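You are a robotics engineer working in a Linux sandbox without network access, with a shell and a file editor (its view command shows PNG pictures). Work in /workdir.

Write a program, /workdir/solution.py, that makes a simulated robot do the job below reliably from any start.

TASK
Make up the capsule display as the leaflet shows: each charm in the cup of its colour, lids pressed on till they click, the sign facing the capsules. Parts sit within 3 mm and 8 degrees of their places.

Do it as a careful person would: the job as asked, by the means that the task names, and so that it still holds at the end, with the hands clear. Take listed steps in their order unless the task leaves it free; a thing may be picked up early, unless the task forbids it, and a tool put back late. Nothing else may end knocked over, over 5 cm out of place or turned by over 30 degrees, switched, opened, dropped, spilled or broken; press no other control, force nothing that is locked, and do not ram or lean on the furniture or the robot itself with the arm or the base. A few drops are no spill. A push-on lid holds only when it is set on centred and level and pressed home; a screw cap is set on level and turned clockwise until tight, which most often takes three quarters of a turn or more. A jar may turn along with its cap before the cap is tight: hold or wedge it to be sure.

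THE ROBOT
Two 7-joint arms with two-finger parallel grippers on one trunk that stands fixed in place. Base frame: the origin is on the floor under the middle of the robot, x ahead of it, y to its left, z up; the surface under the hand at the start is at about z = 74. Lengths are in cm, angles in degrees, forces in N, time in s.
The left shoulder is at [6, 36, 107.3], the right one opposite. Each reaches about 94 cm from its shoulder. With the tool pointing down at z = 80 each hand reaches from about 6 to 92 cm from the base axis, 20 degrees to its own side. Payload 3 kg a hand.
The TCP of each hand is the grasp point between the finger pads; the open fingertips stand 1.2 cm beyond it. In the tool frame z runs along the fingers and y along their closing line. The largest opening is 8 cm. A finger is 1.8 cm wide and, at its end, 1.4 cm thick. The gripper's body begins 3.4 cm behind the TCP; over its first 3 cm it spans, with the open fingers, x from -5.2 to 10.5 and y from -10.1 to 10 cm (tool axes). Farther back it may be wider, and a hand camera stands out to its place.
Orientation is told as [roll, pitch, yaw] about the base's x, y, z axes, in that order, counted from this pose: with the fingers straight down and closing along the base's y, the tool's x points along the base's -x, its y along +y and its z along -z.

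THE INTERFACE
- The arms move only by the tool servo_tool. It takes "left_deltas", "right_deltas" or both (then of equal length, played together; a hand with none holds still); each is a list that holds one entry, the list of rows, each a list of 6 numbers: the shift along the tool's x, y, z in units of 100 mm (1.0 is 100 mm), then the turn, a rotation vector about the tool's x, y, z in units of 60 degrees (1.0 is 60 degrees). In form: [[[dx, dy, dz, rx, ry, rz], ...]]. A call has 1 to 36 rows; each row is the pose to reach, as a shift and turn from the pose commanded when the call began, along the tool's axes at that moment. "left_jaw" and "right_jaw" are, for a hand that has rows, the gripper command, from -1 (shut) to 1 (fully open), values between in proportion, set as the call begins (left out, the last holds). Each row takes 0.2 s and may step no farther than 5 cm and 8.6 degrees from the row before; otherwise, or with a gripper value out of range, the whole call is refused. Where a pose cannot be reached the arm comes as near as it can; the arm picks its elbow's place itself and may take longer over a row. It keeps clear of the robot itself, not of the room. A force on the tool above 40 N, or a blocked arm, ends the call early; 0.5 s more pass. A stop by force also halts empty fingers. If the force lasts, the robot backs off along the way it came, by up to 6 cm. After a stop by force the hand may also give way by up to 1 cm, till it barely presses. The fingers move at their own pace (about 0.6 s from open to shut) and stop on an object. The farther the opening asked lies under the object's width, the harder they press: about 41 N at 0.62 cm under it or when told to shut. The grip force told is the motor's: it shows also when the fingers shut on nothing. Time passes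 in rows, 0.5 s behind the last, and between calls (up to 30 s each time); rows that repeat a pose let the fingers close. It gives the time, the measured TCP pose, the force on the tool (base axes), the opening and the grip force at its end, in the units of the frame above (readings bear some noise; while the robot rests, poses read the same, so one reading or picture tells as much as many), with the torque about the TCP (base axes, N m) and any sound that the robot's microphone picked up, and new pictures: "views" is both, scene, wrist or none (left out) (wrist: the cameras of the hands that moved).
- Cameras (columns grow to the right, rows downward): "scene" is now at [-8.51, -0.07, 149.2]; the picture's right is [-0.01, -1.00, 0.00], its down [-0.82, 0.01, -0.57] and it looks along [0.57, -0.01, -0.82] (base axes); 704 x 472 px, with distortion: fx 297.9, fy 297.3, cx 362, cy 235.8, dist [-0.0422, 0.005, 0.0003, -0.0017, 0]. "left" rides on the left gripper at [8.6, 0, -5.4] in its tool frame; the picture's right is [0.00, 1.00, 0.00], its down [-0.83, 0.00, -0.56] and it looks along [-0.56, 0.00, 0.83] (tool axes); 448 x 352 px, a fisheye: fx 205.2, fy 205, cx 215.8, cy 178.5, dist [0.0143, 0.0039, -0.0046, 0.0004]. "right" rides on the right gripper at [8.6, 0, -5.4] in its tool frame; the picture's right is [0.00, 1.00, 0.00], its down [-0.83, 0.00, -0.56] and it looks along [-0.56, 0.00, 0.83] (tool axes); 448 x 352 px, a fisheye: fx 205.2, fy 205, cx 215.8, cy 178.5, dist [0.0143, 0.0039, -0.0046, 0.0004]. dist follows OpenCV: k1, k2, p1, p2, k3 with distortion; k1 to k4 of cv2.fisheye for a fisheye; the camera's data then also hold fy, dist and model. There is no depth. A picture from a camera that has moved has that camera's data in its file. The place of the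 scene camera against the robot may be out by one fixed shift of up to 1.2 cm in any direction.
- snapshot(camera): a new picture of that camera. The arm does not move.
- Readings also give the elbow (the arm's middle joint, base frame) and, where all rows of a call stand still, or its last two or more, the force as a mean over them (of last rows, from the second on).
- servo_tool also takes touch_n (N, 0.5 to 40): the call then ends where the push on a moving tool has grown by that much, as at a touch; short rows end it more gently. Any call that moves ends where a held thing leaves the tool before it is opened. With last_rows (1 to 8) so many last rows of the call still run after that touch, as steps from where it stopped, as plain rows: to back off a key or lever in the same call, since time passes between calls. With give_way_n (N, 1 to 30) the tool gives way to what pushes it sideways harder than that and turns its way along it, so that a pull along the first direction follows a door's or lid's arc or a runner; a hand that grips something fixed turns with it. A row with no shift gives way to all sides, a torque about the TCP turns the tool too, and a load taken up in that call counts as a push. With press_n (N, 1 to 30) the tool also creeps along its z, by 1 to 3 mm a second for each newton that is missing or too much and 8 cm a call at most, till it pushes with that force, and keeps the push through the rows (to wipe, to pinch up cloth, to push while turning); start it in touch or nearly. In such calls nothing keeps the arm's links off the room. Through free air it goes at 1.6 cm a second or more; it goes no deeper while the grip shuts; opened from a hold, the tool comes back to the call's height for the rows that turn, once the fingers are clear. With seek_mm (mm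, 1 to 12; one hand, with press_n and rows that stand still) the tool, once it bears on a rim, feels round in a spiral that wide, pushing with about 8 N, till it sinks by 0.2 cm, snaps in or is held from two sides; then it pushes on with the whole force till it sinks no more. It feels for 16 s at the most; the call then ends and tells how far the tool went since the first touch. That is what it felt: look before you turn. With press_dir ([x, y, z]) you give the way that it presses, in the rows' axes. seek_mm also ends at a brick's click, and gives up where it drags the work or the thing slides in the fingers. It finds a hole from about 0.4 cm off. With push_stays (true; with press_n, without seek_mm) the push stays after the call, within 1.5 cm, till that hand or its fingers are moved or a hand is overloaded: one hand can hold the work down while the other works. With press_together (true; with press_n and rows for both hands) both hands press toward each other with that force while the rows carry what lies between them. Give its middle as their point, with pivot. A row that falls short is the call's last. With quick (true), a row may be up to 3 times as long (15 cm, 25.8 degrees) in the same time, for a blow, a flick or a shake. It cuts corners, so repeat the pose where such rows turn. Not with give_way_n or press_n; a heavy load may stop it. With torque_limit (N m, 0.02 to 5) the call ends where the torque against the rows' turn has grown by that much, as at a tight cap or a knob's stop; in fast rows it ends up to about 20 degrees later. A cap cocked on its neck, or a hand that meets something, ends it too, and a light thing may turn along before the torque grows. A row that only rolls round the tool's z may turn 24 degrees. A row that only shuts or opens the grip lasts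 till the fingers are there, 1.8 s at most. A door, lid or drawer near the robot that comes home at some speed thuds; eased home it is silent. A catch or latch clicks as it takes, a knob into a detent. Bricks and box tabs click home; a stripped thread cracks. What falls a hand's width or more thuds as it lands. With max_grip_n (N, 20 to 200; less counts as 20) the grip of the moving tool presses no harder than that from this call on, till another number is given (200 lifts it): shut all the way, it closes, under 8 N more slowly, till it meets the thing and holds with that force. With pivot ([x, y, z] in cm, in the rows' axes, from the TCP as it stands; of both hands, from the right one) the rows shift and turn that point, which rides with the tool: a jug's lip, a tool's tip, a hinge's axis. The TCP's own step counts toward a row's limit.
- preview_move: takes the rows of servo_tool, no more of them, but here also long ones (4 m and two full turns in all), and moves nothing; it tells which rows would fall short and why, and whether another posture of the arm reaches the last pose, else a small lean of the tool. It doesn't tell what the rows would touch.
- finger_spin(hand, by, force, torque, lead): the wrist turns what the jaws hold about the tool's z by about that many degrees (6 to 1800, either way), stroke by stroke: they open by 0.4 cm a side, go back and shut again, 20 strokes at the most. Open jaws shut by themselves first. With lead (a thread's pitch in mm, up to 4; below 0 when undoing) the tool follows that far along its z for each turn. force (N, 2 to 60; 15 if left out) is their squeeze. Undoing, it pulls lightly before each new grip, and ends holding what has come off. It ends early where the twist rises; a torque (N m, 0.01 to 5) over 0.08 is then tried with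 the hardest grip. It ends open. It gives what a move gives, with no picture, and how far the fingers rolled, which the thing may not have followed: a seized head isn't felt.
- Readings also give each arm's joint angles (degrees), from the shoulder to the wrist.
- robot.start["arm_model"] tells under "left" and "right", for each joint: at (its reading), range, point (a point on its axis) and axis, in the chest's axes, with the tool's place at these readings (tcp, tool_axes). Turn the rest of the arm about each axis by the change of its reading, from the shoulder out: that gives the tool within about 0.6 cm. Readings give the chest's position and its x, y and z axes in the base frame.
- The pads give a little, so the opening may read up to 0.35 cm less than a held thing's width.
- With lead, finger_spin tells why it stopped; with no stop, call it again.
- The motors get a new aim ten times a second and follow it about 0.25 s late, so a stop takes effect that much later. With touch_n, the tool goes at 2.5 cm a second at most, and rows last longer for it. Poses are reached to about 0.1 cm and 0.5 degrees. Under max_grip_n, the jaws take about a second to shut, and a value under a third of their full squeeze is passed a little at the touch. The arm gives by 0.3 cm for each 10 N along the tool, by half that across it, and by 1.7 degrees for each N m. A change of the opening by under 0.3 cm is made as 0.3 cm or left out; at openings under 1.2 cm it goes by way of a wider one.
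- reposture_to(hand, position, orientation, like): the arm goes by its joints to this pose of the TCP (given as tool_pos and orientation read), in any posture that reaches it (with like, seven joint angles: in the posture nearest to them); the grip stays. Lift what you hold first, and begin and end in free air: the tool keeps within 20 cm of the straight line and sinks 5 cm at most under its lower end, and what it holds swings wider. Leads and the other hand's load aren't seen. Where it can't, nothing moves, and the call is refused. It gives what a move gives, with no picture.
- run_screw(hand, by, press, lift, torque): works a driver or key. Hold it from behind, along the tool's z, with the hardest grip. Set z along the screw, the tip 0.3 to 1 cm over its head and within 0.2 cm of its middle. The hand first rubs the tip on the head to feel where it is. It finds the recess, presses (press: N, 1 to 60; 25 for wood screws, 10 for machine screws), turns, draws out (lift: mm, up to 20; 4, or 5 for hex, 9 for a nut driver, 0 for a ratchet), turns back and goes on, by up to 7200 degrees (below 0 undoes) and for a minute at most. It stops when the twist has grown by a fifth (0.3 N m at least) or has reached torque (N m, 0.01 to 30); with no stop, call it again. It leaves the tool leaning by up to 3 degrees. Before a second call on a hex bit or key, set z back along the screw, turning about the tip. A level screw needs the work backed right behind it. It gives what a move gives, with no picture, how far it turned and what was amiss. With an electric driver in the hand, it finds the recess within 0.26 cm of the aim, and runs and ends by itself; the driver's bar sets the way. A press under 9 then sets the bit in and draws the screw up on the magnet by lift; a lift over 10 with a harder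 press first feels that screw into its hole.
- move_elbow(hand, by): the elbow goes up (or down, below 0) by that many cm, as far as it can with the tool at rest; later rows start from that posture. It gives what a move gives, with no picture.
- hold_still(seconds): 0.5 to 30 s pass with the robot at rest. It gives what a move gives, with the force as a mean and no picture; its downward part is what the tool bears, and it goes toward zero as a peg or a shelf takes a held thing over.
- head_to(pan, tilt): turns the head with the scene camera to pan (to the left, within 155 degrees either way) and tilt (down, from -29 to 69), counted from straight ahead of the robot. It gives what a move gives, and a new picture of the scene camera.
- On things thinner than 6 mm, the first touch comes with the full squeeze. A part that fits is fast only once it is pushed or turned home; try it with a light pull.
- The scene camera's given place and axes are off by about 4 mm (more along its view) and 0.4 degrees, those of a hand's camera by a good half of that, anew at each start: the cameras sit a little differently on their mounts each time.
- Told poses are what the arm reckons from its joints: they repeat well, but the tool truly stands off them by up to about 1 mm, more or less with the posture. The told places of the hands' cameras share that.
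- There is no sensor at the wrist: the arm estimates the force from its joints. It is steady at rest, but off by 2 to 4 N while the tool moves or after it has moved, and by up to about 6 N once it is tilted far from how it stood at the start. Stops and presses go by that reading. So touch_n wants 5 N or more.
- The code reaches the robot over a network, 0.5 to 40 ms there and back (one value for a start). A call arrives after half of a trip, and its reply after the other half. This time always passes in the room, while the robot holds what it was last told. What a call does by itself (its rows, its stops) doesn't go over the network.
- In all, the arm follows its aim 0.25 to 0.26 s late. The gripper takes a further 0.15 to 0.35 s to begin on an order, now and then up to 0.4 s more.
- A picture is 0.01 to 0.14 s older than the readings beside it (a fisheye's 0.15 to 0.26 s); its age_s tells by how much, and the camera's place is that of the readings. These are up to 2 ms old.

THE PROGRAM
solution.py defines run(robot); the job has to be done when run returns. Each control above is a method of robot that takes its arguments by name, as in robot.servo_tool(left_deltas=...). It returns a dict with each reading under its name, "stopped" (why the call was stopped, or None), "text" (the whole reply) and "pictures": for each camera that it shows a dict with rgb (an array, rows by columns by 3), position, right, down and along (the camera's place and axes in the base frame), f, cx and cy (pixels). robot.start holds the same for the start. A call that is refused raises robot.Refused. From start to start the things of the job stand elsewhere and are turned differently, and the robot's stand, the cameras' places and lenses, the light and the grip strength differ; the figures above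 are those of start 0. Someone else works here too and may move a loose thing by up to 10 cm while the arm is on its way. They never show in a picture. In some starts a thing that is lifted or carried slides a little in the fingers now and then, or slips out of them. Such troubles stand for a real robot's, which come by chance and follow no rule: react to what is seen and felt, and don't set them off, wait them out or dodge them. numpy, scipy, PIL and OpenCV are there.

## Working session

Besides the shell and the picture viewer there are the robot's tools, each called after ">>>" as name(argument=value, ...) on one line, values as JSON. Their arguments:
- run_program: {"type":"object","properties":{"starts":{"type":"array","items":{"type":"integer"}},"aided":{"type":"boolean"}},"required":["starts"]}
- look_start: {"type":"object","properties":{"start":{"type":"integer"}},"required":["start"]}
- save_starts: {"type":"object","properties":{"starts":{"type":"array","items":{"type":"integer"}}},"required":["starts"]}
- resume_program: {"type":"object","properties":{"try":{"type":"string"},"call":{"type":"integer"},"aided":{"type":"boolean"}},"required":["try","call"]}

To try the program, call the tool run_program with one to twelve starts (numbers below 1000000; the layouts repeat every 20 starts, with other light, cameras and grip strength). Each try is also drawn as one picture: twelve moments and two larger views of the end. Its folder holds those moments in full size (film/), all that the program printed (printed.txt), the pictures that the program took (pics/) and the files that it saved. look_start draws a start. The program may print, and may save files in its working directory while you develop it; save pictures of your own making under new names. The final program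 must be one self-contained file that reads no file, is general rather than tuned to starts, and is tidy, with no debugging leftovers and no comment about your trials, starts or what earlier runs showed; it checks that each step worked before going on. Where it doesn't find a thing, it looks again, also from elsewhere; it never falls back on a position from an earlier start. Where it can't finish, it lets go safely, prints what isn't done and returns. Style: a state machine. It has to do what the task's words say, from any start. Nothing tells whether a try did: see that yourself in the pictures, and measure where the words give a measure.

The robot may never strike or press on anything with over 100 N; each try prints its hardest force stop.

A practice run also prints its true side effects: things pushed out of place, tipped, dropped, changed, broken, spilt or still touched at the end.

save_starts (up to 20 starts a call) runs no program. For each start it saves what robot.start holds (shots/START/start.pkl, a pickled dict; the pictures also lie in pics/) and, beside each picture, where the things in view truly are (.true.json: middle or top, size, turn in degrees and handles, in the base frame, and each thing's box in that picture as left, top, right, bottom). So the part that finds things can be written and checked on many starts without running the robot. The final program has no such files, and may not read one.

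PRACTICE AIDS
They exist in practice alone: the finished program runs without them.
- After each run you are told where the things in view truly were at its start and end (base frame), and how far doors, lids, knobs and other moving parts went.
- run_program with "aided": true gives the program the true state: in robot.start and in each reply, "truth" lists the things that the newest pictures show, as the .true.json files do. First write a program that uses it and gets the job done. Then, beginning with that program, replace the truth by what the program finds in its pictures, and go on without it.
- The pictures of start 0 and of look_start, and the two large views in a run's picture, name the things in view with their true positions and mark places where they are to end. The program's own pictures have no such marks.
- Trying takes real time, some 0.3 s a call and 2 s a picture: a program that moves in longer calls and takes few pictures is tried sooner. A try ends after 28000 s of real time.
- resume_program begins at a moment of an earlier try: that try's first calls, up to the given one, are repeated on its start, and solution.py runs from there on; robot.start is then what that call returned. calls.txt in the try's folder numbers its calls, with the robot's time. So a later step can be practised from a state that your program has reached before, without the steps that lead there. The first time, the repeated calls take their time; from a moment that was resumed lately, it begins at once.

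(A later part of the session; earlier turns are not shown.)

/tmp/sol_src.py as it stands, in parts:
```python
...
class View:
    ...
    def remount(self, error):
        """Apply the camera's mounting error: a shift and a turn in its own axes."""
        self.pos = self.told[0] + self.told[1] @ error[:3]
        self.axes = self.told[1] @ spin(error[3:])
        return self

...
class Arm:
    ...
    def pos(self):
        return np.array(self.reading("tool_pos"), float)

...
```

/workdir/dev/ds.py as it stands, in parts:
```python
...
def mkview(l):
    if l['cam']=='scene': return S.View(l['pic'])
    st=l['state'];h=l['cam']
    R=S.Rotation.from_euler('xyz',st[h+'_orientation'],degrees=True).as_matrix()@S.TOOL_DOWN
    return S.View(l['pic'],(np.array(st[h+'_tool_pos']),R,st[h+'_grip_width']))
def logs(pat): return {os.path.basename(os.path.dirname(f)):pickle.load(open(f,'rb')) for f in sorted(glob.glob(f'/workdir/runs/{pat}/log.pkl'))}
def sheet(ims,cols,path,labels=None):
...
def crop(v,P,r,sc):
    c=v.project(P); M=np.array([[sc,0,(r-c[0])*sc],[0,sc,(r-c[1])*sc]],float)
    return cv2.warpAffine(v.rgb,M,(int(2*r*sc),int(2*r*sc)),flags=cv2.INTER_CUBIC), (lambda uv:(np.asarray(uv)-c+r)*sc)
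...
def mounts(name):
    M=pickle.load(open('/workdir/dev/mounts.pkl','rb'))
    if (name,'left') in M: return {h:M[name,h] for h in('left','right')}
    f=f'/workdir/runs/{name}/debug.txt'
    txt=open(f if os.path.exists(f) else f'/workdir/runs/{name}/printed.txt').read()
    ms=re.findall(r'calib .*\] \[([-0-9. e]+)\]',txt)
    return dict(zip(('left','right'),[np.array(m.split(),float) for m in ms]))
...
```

```bash
cd /workdir && cat src/i_job.py
```

```text
# ---------------------------------------------------------------------------- the job
STEPS = [(kind, colour) for kind in ("cup", "charm", "lid") for colour in COLOURS] + [("sign", "teal")]
PATIENCE = 14                  # setbacks in one step before the job is given up


class Job:
    """A state machine: each state is a method that does one thing, checks it and names the next state."""

    def __init__(self, robot):
        self.robot, self.bench = robot, Bench()
        readings = dict(robot.start)
        self.arms = [Arm(robot, side, readings) for side in HANDS]
        self.head_mount = np.zeros(6)
        self.arm = self.step = self.part = self.move = self.held = None
        self.first_view = self.front_view = self.last_seen = self.miss = None
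        self.setbacks, self.nudges = Counter(), Counter()

    def run(self):
        state = self.survey
        while state:
            DBG('--', state.__name__, self.step)  #DBG
            try:
                state = state()
            except (Setback, self.robot.Refused) as why:
                DBG('RAISED', why)  #DBG
                state = None if self.setbacks[self.step] > PATIENCE + 3 else self.recover
                self.setbacks[self.step] += 1
        missing = [f"{colour} {kind}" for kind, colour in STEPS if (kind, colour) not in self.bench.placed]
        print("Not done: " + ", ".join(missing) if missing else "The display is made up.")

    def again(self, state):
        """Count a setback, and go on with this state unless there have been too many."""
        self.setbacks[self.step] += 1
        DBG('SETBACK', self.setbacks[self.step], state.__name__)  #DBG
        return state if self.setbacks[self.step] <= PATIENCE else self.finish

    # ------------------------------------------------------------------------ moving and looking
    def fly(self, xy, yaw, z, floor=CRUISE_Z, pitch=0.0, width=None):
        """Take the working hand to a pose, or as near above it as things allow."""
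        arm = self.arm
        shape = np.vstack([hand_shape(w, p) for w, p in ((arm.width, arm.pitch), (width or arm.width, pitch))])
        relief = Relief(self.bench.prisms(), 1.5)
        z = max(z, float(relief.lowest(shape, xy, yaw)) + CLEAR)
        arm.travel([xy], yaw, z, relief, shape, floor, 3.0, pitch, width=width)

    def use(self, arm):
        """Make this the working arm, with the other out of its way."""
        for self.arm in self.arms:
            home = self.arm.home
            if self.arm is not arm and np.linalg.norm(self.arm.pos - home) > 2.0:
                self.fly(home[:2], 0.0, home[2], floor=CRUISE_Z if self.bench.top else home[2], width=8.0)
                if self.arm.twisted:
                    self.arm.straighten()
        self.arm = arm

    def use_best(self, *places):
        """Work with the arm that best reaches these places, the first above all."""
        self.use(min(self.arms, key=lambda arm: arm.strain(np.array(places)).sum() + 10.0 * ~arm.reaches(places[0])
                     + 0.3 * (arm is not self.arm)))

    def head_view(self, pan=None):
        self.use(None)
        reply = self.robot.snapshot(camera="scene") if pan is None else self.robot.head_to(pan=pan, tilt=52.0)
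        return View(reply["pictures"]["scene"]).remount(self.head_mount)

    def look_down(self, xy, z, yaw=None, floor=CRUISE_Z):
        """A picture from straight above a place, at the yaw given or the handiest near it."""
        arm = self.arm
        yaws = (arm.yaw if yaw is None else yaw) + np.arange(-300, 301, 10.0)
        places = xy + LOOK_AHEAD * heading(yaws)
        within = arm.at_span(places, CRAMPED - 1.0, REACH[1])
        lowest = Relief(self.bench.prisms(), 1.5).lowest(hand_shape(8.0), within, yaws) + CLEAR
        cost = (np.maximum(lowest, z) + 3.0 * np.linalg.norm(places - within, axis=1) + np.abs(yaws - yaws[30]) / 30.0
                + 1000.0 * ~arm.turns_to(within, yaws))
        self.fly(within[cost.argmin()], yaws[cost.argmin()], z, floor, width=8.0)
        return arm.look()

    def block_in(self, view, hidden=(), reaches=(10, 5, 2)):
        """Bring the block's pose up to date from a picture; tell whether it was found there."""
        bench = self.bench
        solid = block_solid([c for c in COLOURS if ("cup", c) not in bench.placed], STEPS[-1] not in bench.placed)
        others = bench.contents() + [part.prism() for part in bench.find(*STEPS[-1])]
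        clear = view.without([prism.corners(0.1) for prism in others] + list(hidden))
        pose, quality = fit([clear], solid, bench.block, (0, 1, 5), reaches)
        DBG('block', pose - bench.block, quality)  #DBG
        if quality > 0.6:
            bench.block = pose
        bench.block_lost = quality <= 0.6
        return not bench.block_lost

    # ------------------------------------------------------------------------ getting to know the table
    def survey(self):
        for pan in (None, 0.0, -25.0, 25.0):
            self.first_view = self.head_view(pan)
            found = spot_block(self.first_view)
            if found:
                self.bench.block = standing(found[0], TABLE_Z, found[1])
                self.bench.note_table(self.first_view)
                return self.calibrate
        return self.finish

    def calibrate(self):
        """Learn how each camera sits on its hand from four views of the block, then the head's camera."""
        bench = self.bench
        for arm in self.arms:
            self.use(arm)
            across = wrap(2 * (bench.block[5] + 90.0)) / 2
            across += 0.0 if arm.turns_to(bench.block[:2], across, 25.0) else -math.copysign(60.0, across)
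            back = across - math.copysign(180.0, arm.shoulder[1])
            ends = placed(grid((-8.0, 8.0), [0.0], 0.0), bench.block)[:, :2]
            ends = ends[np.argsort(np.linalg.norm(ends - arm.pos[:2], axis=1))]
            views = [self.look_down(end - 2.5 * heading(yaw), CRUISE_Z + lift, yaw)
                     for end, yaw, lift in zip(ends[[0, 1, 1, 0]], (across, across, back, back), (6, 0, 0, 0))]
            rough = fit(views, block_solid((), False), bench.block, (0, 1, 5), (28, 16, 8))[0]
            mounts = np.zeros((2, 6))
            fits = [fit(views, block_solid(), rough + (0, 0, 0, 0, 0, flip), (0, 1, 5), (8, 5, 3, 2), mount)
                    for flip, mount in zip((0, 180), mounts)]
            best = int(fits[1][1] > fits[0][1])
            DBG('calib', fits, mounts[best])  #DBG
            if fits[best][1] < 0.8:
                return self.again(self.survey)
            bench.block, arm.mount = fits[best][0], mounts[best]
            if arm is self.arms[0]:
                fit([self.first_view], block_solid(), bench.block, (), (6, 3, 2), self.head_mount)
                bench.note_table(self.first_view)
            for view in views:
                bench.note(view.remount(arm.mount))
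        return self.choose

    def find_block(self):
        """The block is not where it was: find it again."""
        bench = self.bench
        view = self.head_view()
        found = spot_block(view)
        if found:
            bench.block = standing(found[0], TABLE_Z, bench.block[5] + wrap(2 * (found[1] - bench.block[5])) / 2)
            bench.note(view)
        self.use_best(bench.block[:2])
        if not self.block_in(self.look_down(bench.block[:2], CRUISE_Z + 6.0), reaches=(24, 12, 5, 2)):
            return self.again(self.find_block)
        return self.choose

    # ------------------------------------------------------------------------ fetching a part
    def choose(self):
        if self.bench.block_lost:
            return self.find_block
        self.step = next((step for step in STEPS if step not in self.bench.placed), None)
        if self.step is None:
            return self.finish
        if self.arm and self.arm.twisted:
            self.use(None)
        return self.locate

    def candidate(self):
        """The loose part to go for: the one nearest to where it was last seen, or else the likeliest."""
        parts = self.bench.find(*self.step)
        if self.last_seen is not None:
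            parts.sort(key=lambda part: np.linalg.norm(part.xy - self.last_seen))
        return parts[0] if parts else None

    def locate(self):
        bench, guess = self.bench, self.candidate()
        if guess is None:
            return self.search
        self.use_best(guess.xy, bench.seat(*self.step)[:2])
        if guess.kind == "sign":
            front = guess.yaw + 90.0
            view = self.front_view = self.look_down(guess.xy - 7.0 * heading(front), CRUISE_Z + 3.0, wrap(front))
        else:
            view = self.look_down(guess.xy, CRUISE_Z + guess.z - TABLE_Z)
        self.last_seen = guess.xy
        bench.note(view)
        self.part = self.candidate()
        if self.part is None or np.linalg.norm(self.part.xy - guess.xy) > 3.5:
            return self.again(self.locate)
        if not examine(view, self.part, bench):
            bench.loose.remove(self.part)
            return self.again(self.locate)
        return self.plan

    def search(self):
        """Look for the part where it was last seen, then with the head, then all over the table."""
        bench = self.bench
        sweep = [bench.block[:2] + (x, y) for x, ys in ((-16, (-32, -11, 11, 32)), (6, (32, 11, -11, -32))) for y in ys]
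        for place in [self.last_seen] * (self.last_seen is not None) + [None] + sweep:
            if place is None:
                bench.note(self.head_view())
            else:
                self.use_best(place)
                bench.note(self.look_down(place, CRUISE_Z + 4.0))
            if self.candidate():
                return self.again(self.locate)
        return self.finish

    def plan(self):
        self.move = plan_move(self.bench, self.arms, self.part, self.step[1])
        if self.move is None:
            return self.finish
        DBG('move', self.part.lie, self.move.pick.arm.side, self.move.pick.grip, self.move.pick.yaw, self.move.pick.room, self.move.put.yaw, self.move.put.room, self.move.spot)  #DBG
        return self.approach

    def approach(self):
        """Measure the part closely with the hand that is to take it, and hover over it."""
        part, pick, planned = self.part, self.move.pick, replace(self.part)
        low = part.z + 6.5
        floor = low if pick.arm is self.arm else CRUISE_Z
        self.use(pick.arm)
        if part.kind != "sign":
            view = self.look_down(part.xy, low, pick.yaw, floor)
            if (not examine(view, part, self.bench) or part.lie != planned.lie
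                    or np.linalg.norm(part.xy - planned.xy) > 0.6):
                self.bench.note(view)
                return self.again(self.locate)
            if part.kind != "charm" or part.lie == "askew" or abs(wrap(part.yaw - planned.yaw)) > 15.0:
                part.yaw = planned.yaw
        above = part.prism().top + TIP + 1.5
        self.fly(pick.grip.tcp(part.pose)[:2], pick.yaw + wrap(part.yaw - planned.yaw), above, above, pick.grip.pitch, 8.0)
        view = self.arm.look()
        if part.kind == "sign":
            pose, quality = fit([self.front_view, view], SIGN, part.pose, (0, 1, 5), (6, 3, 2))
            part.xy, part.yaw = pose[:2], pose[5]
            there = quality > 0.55
            DBG('sign', pose, quality)  #DBG
        else:
            there = not bare_at(view, part)
        if not there:
            self.bench.note(view)
            return self.again(self.locate)
        pick.yaw += wrap(part.yaw - planned.yaw)
        return self.take

    def take(self):
        arm, part, grip = self.arm, self.part, self.move.pick.grip
        tcp = grip.tcp(part.pose)
        arm.go(raised(tcp[:2], arm.aim[0][2]), tool_axes(self.move.pick.yaw, grip.pitch), hold=3, width=grip.width + grip.play)
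        arm.go(raised(tcp[:2], min(arm.aim[0][2], part.prism().top + TIP + 1.0)), step=3.0)
        touched = arm.go(tcp, step=0.5, hold=1, touch_n=7.0)
        if not touched or part.lie == "askew":
            arm.stay(8, width=0.0, max_grip_n=grip.force)
            DBG('gripped', arm.pos - tcp, arm.width, arm.reading('finger_force'))  #DBG
            if 0.5 * grip.width < arm.width < grip.width + 0.4:
                self.bench.loose.remove(part)
                self.held = grip
                arm.look()  #DBG
                return self.hand_over if self.move.put.arm is not arm else self.carry
        self.release(grip.width + grip.play)
        return self.again(self.locate)

    # ------------------------------------------------------------------------ bringing it
    def carry(self):
        """Bring the part low over the table, so that it falls little if it slips."""
        arm, part, put, bench = self.arm, self.part, self.move.put, self.bench
        xy = put.grip.tcp(bench.seat(*self.step) if self.move.spot is None else self.move.spot)[:2]
        shape = np.vstack([hand_shape(arm.width, self.held.pitch), self.held.load(part)])
        relief = Relief(bench.prisms(), 0.9)
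        z = float(relief.lowest(shape, xy, put.yaw)) + CLEAR
        width = arm.width
        arm.travel(carrying_line(bench, arm, xy, part.radius), put.yaw, z, relief, shape, 0.0, 1.5, self.held.pitch)
        DBG('carried', z, width, arm.width)  #DBG
        if arm.width < 0.5 * width:
            raise Setback("the part is gone from the hand")
        if self.move.spot is not None:
            return self.set_down
        return {"cup": self.seat_cup, "charm": self.drop_charm, "lid": self.press_lid, "sign": self.slot_sign}[part.kind]

    def hand_over(self):
        """Turn an inverted part over: the hands meet level, and the other takes it by its far side."""
        giver, taker, grip = self.arm, self.move.put.arm, self.move.put.grip
        gap = self.held.height + grip.height - self.part.height

        def facing(arm, back, level=1.0):
            side = np.sign(arm.shoulder[1])
            return MEETING + (0.0, side * back, 0.0), spin([-90.0 * side * level, 0, 0]) @ tool_axes(45.0 * side)

        for self.arm, back, width in ((giver, 0.0, None), (taker, 24.0, grip.width + 1.6)):
            self.fly(facing(self.arm, back)[0][:2], 45.0 * np.sign(self.arm.shoulder[1]), MEETING[2], MEETING[2], width=width)
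            self.arm.go(*facing(self.arm, back), turn=6.0, hold=1)
        self.arm = giver
        taker.go(*facing(taker, gap + 4.0), step=3.0, hold=1)
        taker.look()  #DBG
        touched = taker.go(*facing(taker, gap), step=0.5, hold=1, touch_n=8.0)
        taker.stay(8, width=0.0, max_grip_n=grip.force)
        DBG('taken', touched, taker.pos - giver.pos, taker.width, giver.width, taker.reading('force'))  #DBG
        taker.look()  #DBG
        if taker.width < 0.5 * grip.width:
            raise Setback("the other hand missed the part")
        giver.stay(5, width=giver.width + 1.6)
        self.arm, self.held, self.part.lie = taker, grip, "upright"
        giver.follow([facing(giver, 4.0), facing(giver, 24.0), facing(giver, 24.0, 0.0)], step=3.0)
        taker.go(*facing(taker, gap, 0.0), turn=6.0)
        self.use(taker)
        return self.carry

    def release(self, width):
        self.held = None
        self.arm.stay(5, width=width)
        self.arm.shift((0, 0, 4.0), step=1.0, hold=1)

    def set_down(self):
        """Stand the part on the table, leant over if that is to tip it onto its next side."""
        arm, part, put = self.arm, self.part, self.move.put
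        tcp = put.grip.tcp(self.move.spot)
        if put.grip.pitch != self.held.pitch:
            arm.shift((0, 0, 1.0))
            arm.go(arm.aim[0], tool_axes(put.yaw, put.grip.pitch), turn=6.0)
        touched = arm.go(tcp - (0, 0, 0.05), step=0.5, hold=1, touch_n=6.0)
        DBG('set down', touched, arm.pos - tcp)  #DBG
        self.release(arm.width + 1.1)
        self.last_seen = tcp[:2]
        self.bench.loose.append(Part(part.kind, part.colour, self.move.spot[:2], doubt=1.0))
        return self.again(self.locate)

    def line_up(self):
        """Look at the block again and give the TCP's pose that puts the held part in its place."""
        arm, put, before = self.arm, self.move.put, self.bench.block
        load = self.held.load(self.part)
        held = arm.pos + np.vstack([load, load + (0, 0, self.part.height)]) @ spin([0, 0, arm.yaw]).T
        if not self.block_in(arm.look(), [held]):
            raise Setback("the block has moved")
        return put.grip.tcp(self.bench.seat(*self.step)), tool_axes(put.yaw + wrap(self.bench.block[5] - before[5]))

    def seat_cup(self):
        arm = self.arm
        tcp, axes = self.line_up()
        arm.go(raised(tcp[:2], arm.aim[0][2] - 0.3), axes)
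        touched = arm.go(tcp - (0, 0, 0.15), step=0.4, hold=1, touch_n=6.0)
        DBG('cup down', arm.pos - tcp, touched, arm.reading('force'))  #DBG
        self.release(arm.width + 1.0)
        return self.check_cup

    def drop_charm(self):
        """The fingers do not fit into the cup: they let the charm go at its rim."""
        arm = self.arm
        tcp, axes = self.line_up()
        tcp[2] = WELL_Z + CUP_H + TIP + 0.1
        arm.go(raised(tcp[:2], arm.aim[0][2] - 0.3), axes)
        touched = arm.go(tcp, step=0.4, hold=2, touch_n=6.0)
        DBG('charm down', arm.pos - tcp, touched, arm.reading('force'))  #DBG
        self.release(arm.width + 0.45)
        return self.check_charm

    def press_till_click(self):
        self.arm.heard = ""
        for force in (10.0, 24.0, 30.0):
            self.arm.stay(6, press_n=force)
            DBG('press', force, self.arm.pos, self.arm.reading('force'), self.arm.width, self.arm.heard)  #DBG
            if "snap" in self.arm.heard:
                self.bench.placed.add(self.step)
                return

    def press_lid(self):
        arm = self.arm
        tcp, axes = self.line_up()
        arm.go(raised(tcp[:2], arm.aim[0][2] - 0.2), axes)
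        touched = arm.go(tcp - (0, 0, 0.3), step=0.3, hold=1, touch_n=6.0)
        DBG('lid down', arm.pos - tcp, touched, arm.reading('force'))  #DBG
        self.press_till_click()
        self.release(arm.width + 1.0)
        return self.check_lid

    def slot_sign(self):
        """Set one corner of the sign into the slot, slide it to the slot's end, level the sign and push it home."""
        arm = self.arm
        tcp, axes = self.line_up()
        corner = np.array([SIGN_HALF[0], 0.0, self.held.height])
        end = tcp + axes @ corner

        def pose(inset, depth, lean):
            leant = axes @ spin([0, -lean, 0])
            return raised(end[:2] - inset * axes[:2, 0], BLOCK_Z - depth) - leant @ corner, leant

        arm.go(*pose(0.8, -0.5, 7.0), turn=3.0, hold=1)
        touched = arm.go(*pose(0.8, 0.7, 7.0), step=0.2, hold=1, touch_n=5.0)
        DBG('corner', touched, arm.pos - pose(0.8, 0.0, 7.0)[0], arm.reading('force'))  #DBG
        if touched:
            arm.stay(8, press_n=8.0, seek_mm=3)
            DBG('seek', arm.pos - pose(0.8, 0.0, 7.0)[0], arm.reading('force'), arm.readings['stopped'])  #DBG
            end += axes[:, 1] * ((arm.pos - pose(0.8, 0.0, 7.0)[0]) @ axes[:, 1])
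        arm.follow([pose(0.8, 0.7, 7.0), pose(-0.25, 0.7, 6.0)], step=0.2, hold=1)
        touched = arm.follow([pose(-0.25, 0.7, lean) for lean in range(5, -1, -1)] + [pose(-0.1, 0.9, 0.0), pose(0.0, 1.5, 0.0)],
                             step=0.2, hold=1, touch_n=8.0)
        DBG('sign down', touched, arm.pos - tcp, arm.reading('force'))  #DBG
        self.release(2.4)
        return self.check_sign

    # ------------------------------------------------------------------------ checking and putting right
    def look_into(self):
        """A picture from above the capsule in work."""
        bench, kind, colour = self.bench, *self.step
        self.last_seen = bench.seat(kind, colour)[:2]
        view = self.look_down(self.last_seen, TABLE_Z + 9.0, floor=TABLE_Z + 9.0)
        self.block_in(view, [Part("cup", colour, self.last_seen, z=WELL_Z).prism().corners(0.2)])
        return view

    def done(self):
        self.bench.placed.add(self.step)
        self.last_seen = None
        return self.choose

    def check_cup(self):
        view = self.look_into()
        seat = self.bench.seat(*self.step)
        pose, quality = fit([view], MOUTH, seat, (0, 1, 2), (8, 4, 2))
        DBG('cup in', pose - seat, quality)  #DBG
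        return self.done() if quality > 0.7 and np.abs(pose - seat).max() < 0.25 else self.again(self.search)

    def check_charm(self):
        colour, view = self.step[1], self.look_into()
        seat = self.bench.seat(*self.step)
        cup = fit([view], MOUTH, self.bench.seat("cup", colour), (0, 1), (8, 4, 2))[0]
        pose, quality = measure_charm(view, colour, cup[:2], seat[2])
        sides = EYELETS.get(colour, (1,))[0]
        self.miss = cup[:2] - pose[:2], wrap(sides * (seat[5] - pose[5])) / sides
        DBG('charm in', cup - seat, self.miss, quality)  #DBG
        if self.nudges[colour] >= 4 or (np.linalg.norm(self.miss[0]) < NUDGE[0] and abs(self.miss[1]) < NUDGE[1]):
            return self.done()
        return self.nudge_charm

    def nudge_charm(self):
        """Press one fingertip on the charm in its cup and slide it to the middle."""
        arm, bench, (shift, turn) = self.arm, self.bench, self.miss
        self.nudges[self.step[1]] += 1
        seat, turn = bench.seat(*self.step), float(np.clip(turn, -50.0, 50.0))
        top = seat[2] + CHARMS[self.step[1]].rings[..., 2].max() + TIP
        prisms, shape = bench.prisms(but=self.step[1]), hand_shape(8.0)

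        def tcp(xy, yaw, side):
            return xy - turned((0.0, side * 4.7), yaw)

        def merit(way):
            yaws = way[0] + np.array([0.0, turn])
            places = tcp(seat[:2], yaws, way[1])
            return (room_left(prisms, shape, places, yaws, top).min() - abs(way[0] - arm.yaw) / 200.0
                    - 10.0 * np.any(~arm.turns_to(places, yaws) | ~arm.reaches(places)))

        yaw, side = max(((yaw, side) for yaw in arm.yaw + np.arange(-180, 181, 15) for side in (1, -1)), key=merit)
        begin = seat[:2] - 0.6 * shift
        self.fly(tcp(begin, yaw, side), yaw, top + 2.0, floor=TABLE_Z + 7.0, width=8.0)
        touched = arm.go(raised(tcp(begin, yaw, side), top - 0.3), step=0.3, touch_n=5.0)
        DBG('nudge', yaw, side, touched, arm.pos[2] - top, arm.reading('force'))  #DBG
        z = arm.aim[0][2]
        arm.follow([(raised(tcp(begin + share * 1.1 * shift, yaw + share * turn, side), z), tool_axes(yaw + share * turn))
                    for share in np.r_[0, 0, 0, np.linspace(0, 1, 12)]], hold=1, press_n=5.0)
        arm.shift((0, 0, 3.0), step=0.6, hold=1)
        return self.check_charm

    def check_lid(self):
        view = self.look_into()
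        seat = self.bench.seat(*self.step)
        return self.done() if self.step in self.bench.placed else self.again(self.search)

    def check_sign(self):
        bench = self.bench
        seat = bench.seat(*self.step)
        bench.placed.add(self.step)
        front = seat[5] + 90.0
        view = self.look_down(seat[:2] - 8.0 * heading(front), CRUISE_Z + 4.0, wrap(front))
        self.block_in(view)
        pose, quality = fit([view], SIGN, bench.seat(*self.step), (0, 1, 2), (8, 4, 2))
        DBG('sign in', pose - bench.seat(*self.step), quality)  #DBG
        return self.done()

    def recover(self):
        """After a move that went wrong: deal with what the hand holds or has lost, and start the step anew."""
        arm = self.arm
        if arm is None or self.step is None:
            return self.again(self.survey)
        lost = self.held is not None
        self.held, self.last_seen = None, arm.pos[:2]
        arm.shift((0, 0, 3.0))
        if lost:
            self.bench.note(self.look_down(self.last_seen, CRUISE_Z + 3.0))
        return self.again(self.choose)

    def finish(self):
        self.use(None)
```

```bash
cd /workdir && cat dev/rec.py dev/main.py dev/ds.py dev/sub.py dev/e_only.py; tail -n +120 runs/013_start2/debug.txt; ls runs/013_start1 runs/013_start1/film
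```

```text
# ---- dev only: record calls
import pickle as _pickle, time as _time
class Recorder:
    def __init__(s, robot):
        s._r=robot; s.start=robot.start; s.Refused=robot.Refused; s.log=[]; s.calls=[]; s.tag=''; s.state=dict(robot.start); s.truth=robot.start.get('truth')
    def __getattr__(s,name):
        f=getattr(s._r,name)
        def call(**kw):
            rep=f(**kw)
            s.state.update(rep); s.truth=rep.get('truth',s.truth)
            s.calls.append((name,kw,rep))
            for cam,pic in rep.get('pictures',{}).items():
                s.log.append(dict(tag=s.tag,cam=cam,pic=pic,call=len(s.calls),truth=rep.get('truth'),state={k:v for k,v in s.state.items() if k not in('pictures','arm_model','truth')}))
            return rep
        return call
    def save(s):
        _pickle.dump(s.log,open('log.pkl','wb'))
        _pickle.dump((s.start,[(n,k,{a:b for a,b in r.items() if a!='pictures'}) for n,k,r in s.calls]),open('calls.pkl','wb'))
def truth_prisms(T,skip=None):
    P=[]
    for t in T:
        if t is skip: continue
        xy=np.array(t['centre'][:2]); top=t['foot_top_z'][1]; n=t['name']
        if 'block' in n: P.append(Prism(xy,top,t['yaw'],BLOCK_HALF))
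        elif n=='capsule sign': P+= [Prism(xy,top,t['yaw'],SIGN_HALF),Prism(xy,TABLE_Z+REST_H,t['yaw'],REST_HALF)]
        elif n=='leaflet': P.append(Prism(xy,top,t['yaw'],(21,9.65),rise=LEAFLET_RISE))
        elif 'cup' in n or 'lid' in n: P.append(Prism(xy,top,radius=2.4))
        elif 'charm' in n: P.append(Prism(xy,top,radius=1.4))
    return P


# ---- dev only
np.set_printoptions(precision=2,suppress=True,linewidth=200)
_R=None; _F=None
def DBG(*a):
    if a[0]=='--': _R.tag=a[1]+' '+str(a[2]); print('--',a[1],a[2],'call',len(_R.calls),'pic',len(_R.log),'t',_R.state.get('time'),file=_F)
    else: print('   ',*[round(x,2) if isinstance(x,float) else x for x in a],file=_F)
    _F.flush()
def run(robot):
    global _R,_F
    _F=open('debug.txt','w')
    _R=Recorder(robot)
    try: Job(_R).run()
    finally: _R.save(); _F.close()
import pickle,glob,sys,os,time
import numpy as np, cv2
def load_src(*names):
    g={}
    src=''.join(open(f).read() for f in sorted(glob.glob('/workdir/src/*.py')))
    import types
    m=types.ModuleType('sol'); sys.modules['sol']=m
    open('/tmp/sol_src.py','w').write(src)
    exec(compile(src,'/tmp/sol_src.py','exec'),m.__dict__)
    return m
S=load_src()
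def mkview(l):
    if l['cam']=='scene': return S.View(l['pic'])
    st=l['state'];h=l['cam']
    R=S.Rotation.from_euler('xyz',st[h+'_orientation'],degrees=True).as_matrix()@S.TOOL_DOWN
    return S.View(l['pic'],(np.array(st[h+'_tool_pos']),R,st[h+'_grip_width']))
def logs(pat): return {os.path.basename(os.path.dirname(f)):pickle.load(open(f,'rb')) for f in sorted(glob.glob(f'/workdir/runs/{pat}/log.pkl'))}
def sheet(ims,cols,path,labels=None):
    h=max(i.shape[0] for i in ims);w=max(i.shape[1] for i in ims); out=[]
    for k,i in enumerate(ims):
        if i.ndim==2: i=np.dstack([i]*3)
        o=np.zeros((h,w,3),np.uint8); o[:i.shape[0],:i.shape[1]]=np.clip(i,0,255)
        if labels: cv2.putText(o,str(labels[k]),(3,14),0,0.45,(255,0,0),1)
        out.append(o)
    while len(out)%cols: out.append(out[0]*0)
    cv2.imwrite(path,np.vstack([np.hstack(out[k:k+cols]) for k in range(0,len(out),cols)])[...,::-1])
def crop(v,P,r,sc):
    c=v.project(P); M=np.array([[sc,0,(r-c[0])*sc],[0,sc,(r-c[1])*sc]],float)
    return cv2.warpAffine(v.rgb,M,(int(2*r*sc),int(2*r*sc)),flags=cv2.INTER_CUBIC), (lambda uv:(np.asarray(uv)-c+r)*sc)
def starts():
    out={}
    for s in range(20):
        st=pickle.load(open(f'/workdir/shots/{s}/start.pkl','rb'))
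        import json
        f=glob.glob(f'/workdir/shots/{s}/**/*scene*.true.json',recursive=True)[0]
        T=json.load(open(f)); out[s]=(st,T)
    return out
def draw(v,im,P,col,closed=True,sc=1,off=(0,0)):
    cv2.polylines(im,[np.rint(((v.project(P)-off)+0.5)*sc*8-4).astype(np.int32)],closed,col,1,cv2.LINE_AA,3)
def calib(log,hand,verbose=False):
    ls=[l for l in log if l['cam']==hand and l['tag'] in('block','high')]; vs=[mkview(l) for l in ls]
    tb=[t for t in log[0]['truth'] if 'block' in t['name']][0]
    m=np.zeros(6); pose=S.standing(np.array(tb['centre'][:2])+[0.5,-0.5],74,tb['yaw']+1)
    pose,q=S.fit(vs,S.block_solid(),pose,(0,1,5),(20,12))
    pose,q=S.fit(vs,S.block_solid(),pose,(0,1,5),(10,6,3,2),mount=m)
    return m,pose,q,vs,tb
def overlay(v,solid,pose,sc=2,reach=2,box=None):
    im=cv2.resize(np.clip(v.rgb*(150/np.median(v.rgb)),0,255).astype(np.uint8),None,fx=sc,fy=sc,interpolation=cv2.INTER_CUBIC)
    e=S.trace(v,solid,pose,reach); uv=v.project(S.placed(e[:,:3],pose)); d=e[:,5]-(uv*e[:,3:5]).sum(1)
    for p,n,dd,w in zip(uv,e[:,3:5],d,e[:,6]):
        cv2.circle(im,tuple(np.rint(((p+.5)*sc-.5)*4).astype(int)),3,(255,0,0) if abs(dd)>0.9 else (0,0,0) if w<0.2 else (0,255,255),-1,cv2.LINE_AA,2)
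    if box:
        c=v.project(S.placed(solid.rings.mean((0,1)),pose))*sc; M=np.array([[1,0,box*sc-c[0]],[0,1,box*sc-c[1]]])
        im=cv2.warpAffine(im,np.rint(M),(2*box*sc,2*box*sc))
    return im
import re
def mounts(name):
    M=pickle.load(open('/workdir/dev/mounts.pkl','rb'))
    if (name,'left') in M: return {h:M[name,h] for h in('left','right')}
    f=f'/workdir/runs/{name}/debug.txt'
    txt=open(f if os.path.exists(f) else f'/workdir/runs/{name}/printed.txt').read()
    ms=re.findall(r'calib .*\] \[([-0-9. e]+)\]',txt)
    return dict(zip(('left','right'),[np.array(m.split(),float) for m in ms]))
def nadirs(pat,word,far=2.5):
    "views with a thing whose name holds word (on the table) nearly under the camera"
    out=[]
    for f in sorted(glob.glob(f'/workdir/runs/{pat}/log.pkl')):
        name=f.split('/')[-2]; log=pickle.load(open(f,'rb')); M=mounts(name)
        for k,l in enumerate(log):
            if l['cam']=='scene' or not l['truth'] or l['cam'] not in M: continue
            for t in l['truth']:
                if word in t['name'] and t['foot_top_z'][0]<74.1 and np.linalg.norm(np.array(t['centre'][:2])-l['pic']['position'][:2])<far and l['pic']['position'][2]<94:
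                    v=mkview(l).remount(M[l['cam']])
                    if v.shows(S.raised(t['centre'][:2]+S.circle(2.6,12),75)).all(): out.append((f'{name[4:]}:{k}',v,t))
    return out
def sub(f,a,b):
    f='/workdir/src/'+f; s=open(f).read(); assert s.count(a)==1,(f,s.count(a),a); open(f,'w').write(s.replace(a,b))
def between(f,a,b,new):
    f='/workdir/src/'+f; s=open(f).read(); i=s.index(a); j=len(s) if b is None else s.index(b,i); open(f,'w').write(s[:i]+new+s[j:])


# ---- experiment: some steps only
STEPS=[('cup','pink'),('cup','green'),('charm','pink'),('charm','green'),('sign','teal')]
NUDGE=(0.05,2.0)
    gripped [0.01 0.02 0.01] 1.65 18.2
-- carry ('charm', 'blue') call 189 pic 47 t 444.3
    carried 77.03 1.65 1.65
-- set_down ('charm', 'blue') call 190 pic 47 t 446.7
    set down False [ 0.01  0.   -0.07]
    SETBACK 2 locate
-- choose ('charm', 'blue') call 195 pic 47 t 455.2
-- locate ('charm', 'blue') call 196 pic 47 t 460.0
    TRUE {'name': 'dice charm', 'centre': [38.1, 8.8, 74.8], 'size': [1.7, 1.7, 1.7], 'yaw': -99.0, 'tilt': 90, 'foot_top_z': [74.0, 75.7]}
-- plan ('charm', 'blue') call 198 pic 48 t 464.8
-- choose ('charm', 'blue') call 200 pic 49 t 466.9
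-- locate ('cup', 'yellow') call 201 pic 49 t 471.7
    TRUE {'name': 'capsule cup', 'centre': [43.4, 19.3, 75.3], 'size': [4.7, 4.7, 2.7], 'yaw': 65.0, 'tilt': 0, 'foot_top_z': [74.0, 76.7]}
    blob (array([43.5 , 19.42]), 4.949747085571289, 4.949747085571289, 45.0)
-- plan ('cup', 'yellow') call 203 pic 50 t 475.7
    move inverted left Grip(yaw=310, xy=(0, 0), height=2.2, width=4.7, force=20.0, penalty=0.0, pitch=0.0, play=1.5) -5.0 2.0 -5.0 2.0 [41.  -0.5 74.   0.   0.  45. ]
-- approach ('cup', 'yellow') call 203 pic 50 t 475.7
    TRUE {'name': 'capsule cup', 'centre': [43.4, 19.3, 75.3], 'size': [4.7, 4.7, 2.7], 'yaw': 65.0, 'tilt': 0, 'foot_top_z': [74.0, 76.7]}
    blob (array([43.57, 19.53]), 5.25, 5.0, 180.0)
    bare [ 0.2 -1.7]
-- take ('cup', 'yellow') call 207 pic 52 t 480.2
    gripped [-0.06  0.01  0.03] 4.58 19.2
-- hand_over ('cup', 'yellow') call 212 pic 53 t 488.0
    taken False [-0.01 -2.47  0.  ] 4.51 4.55 [1.3, -0.2, 1.3]
-- carry ('cup', 'yellow') call 225 pic 55 t 525.9
    carried 77.4 4.51 4.51
-- set_down ('cup', 'yellow') call 226 pic 55 t 529.2
    set down True [-0.01  0.03  0.25]
    SETBACK 1 locate
-- choose ('cup', 'yellow') call 229 pic 55 t 533.7
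-- locate ('cup', 'yellow') call 229 pic 55 t 533.7
    TRUE {'name': 'capsule cup', 'centre': [41.0, -0.5, 75.3], 'size': [4.7, 4.7, 2.7], 'yaw': -76.0, 'tilt': 180, 'foot_top_z': [74.0, 76.7]}
    blob (array([41.12, -0.42]), 4.75, 4.75, 90.0)
-- plan ('cup', 'yellow') call 231 pic 56 t 536.1
    move tipped left Grip(yaw=270, xy=(0, 0), height=2.6, width=4.7, force=20.0, penalty=0.0, pitch=-20.0, play=1.5) 0.0 2.0 30.0 2.0 [ 39.5  -2.   74.    0.    0.  120. ]
-- approach ('cup', 'yellow') call 231 pic 56 t 536.1
    TRUE {'name': 'capsule cup', 'centre': [41.0, -0.5, 75.3], 'size': [4.7, 4.7, 2.7], 'yaw': -76.0, 'tilt': 180, 'foot_top_z': [74.0, 76.7]}
    blob (array([41.22, -0.42]), 5.0, 4.75, 90.0)
    bare [ 0.15 -1.8 ]
-- take ('cup', 'yellow') call 236 pic 58 t 549.5
    gripped [ 0.07 -0.06  0.11] 4.48 18.8
-- carry ('cup', 'yellow') call 241 pic 59 t 557.8
    carried 77.3 4.48 4.48
-- set_down ('cup', 'yellow') call 242 pic 59 t 560.4
    set down True [ 0.02 -0.03  1.3 ]
    SETBACK 2 locate
-- choose ('cup', 'yellow') call 247 pic 59 t 568.6
-- locate ('cup', 'yellow') call 248 pic 59 t 574.1
    TRUE {'name': 'capsule cup', 'centre': [42.9, -0.2, 75.3], 'size': [4.7, 4.7, 2.7], 'yaw': -75.0, 'tilt': 0, 'foot_top_z': [74.0, 76.7]}
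    blob (array([43.25,  0.03]), 5.0, 5.0, 90.0)
-- plan ('cup', 'yellow') call 250 pic 60 t 579.6
-- choose ('cup', 'yellow') call 252 pic 61 t 582.0
-- finish ('cup', 'yellow') call 252 pic 61 t 582.0
runs/013_start1:
calls.pkl
calls.txt
debug.txt
film
film.png
log.pkl
pics
printed.txt
solution.py

runs/013_start1/film:
00_0s.png
01_8s.png
02_14s.png
03_37s.png
04_54s.png
05_73s.png
06_79s.png
07_92s.png
08_107s.png
09_121s.png
10_128s.png
11_140s.png
```

View /workdir/runs/013_start1/film.png

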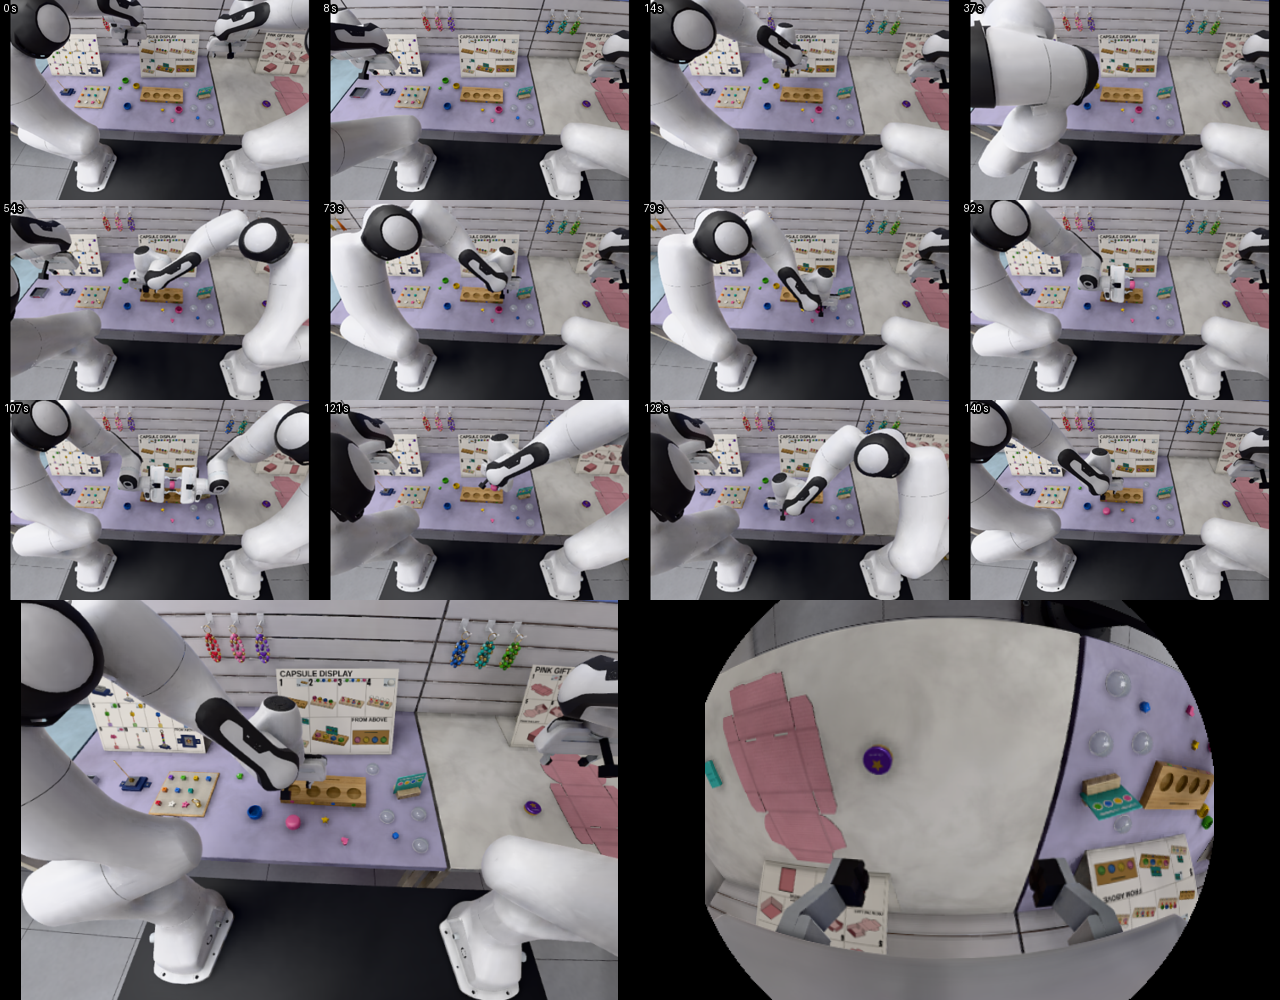

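```bash
cd /workdir/dev && cat > t_fl.py <<'E'
from ds import *
L=logs('013_*')
ims=[];lab=[]
for name,log in L.items():
    M=mounts(name)
    for k,l in enumerate(log):
        if l['cam']=='scene' or not (l['tag'].startswith('locate') or l['tag'].startswith('plan') or l['tag'].startswith('approach')): continue
        v=mkview(l).remount(M[l['cam']])
        T=l['truth'] or []
        near=[t for t in T if np.linalg.norm(np.array(t['centre'][:2])-v.pos[:2])<3.5 and t['tilt']!=0]
        if name.endswith('1') and k==len(log)-1:
            cv2.imwrite('../v/a.png',cv2.resize(v.rgb[...,::-1],None,fx=2,fy=2)); print(v.pos,T)
        for t in near:
            im,_=crop(v,np.array(t['centre']),45,2.6); ims.append(im); lab.append(f"{k} {t['name'][:11]} {t['tilt']} z{v.pos[2]:.0f}")
sheet(ims,6,'../v/b.png',lab)
E
python t_fl.py
```

```text
[34.25710001 14.26094165 90.75734091] []
```

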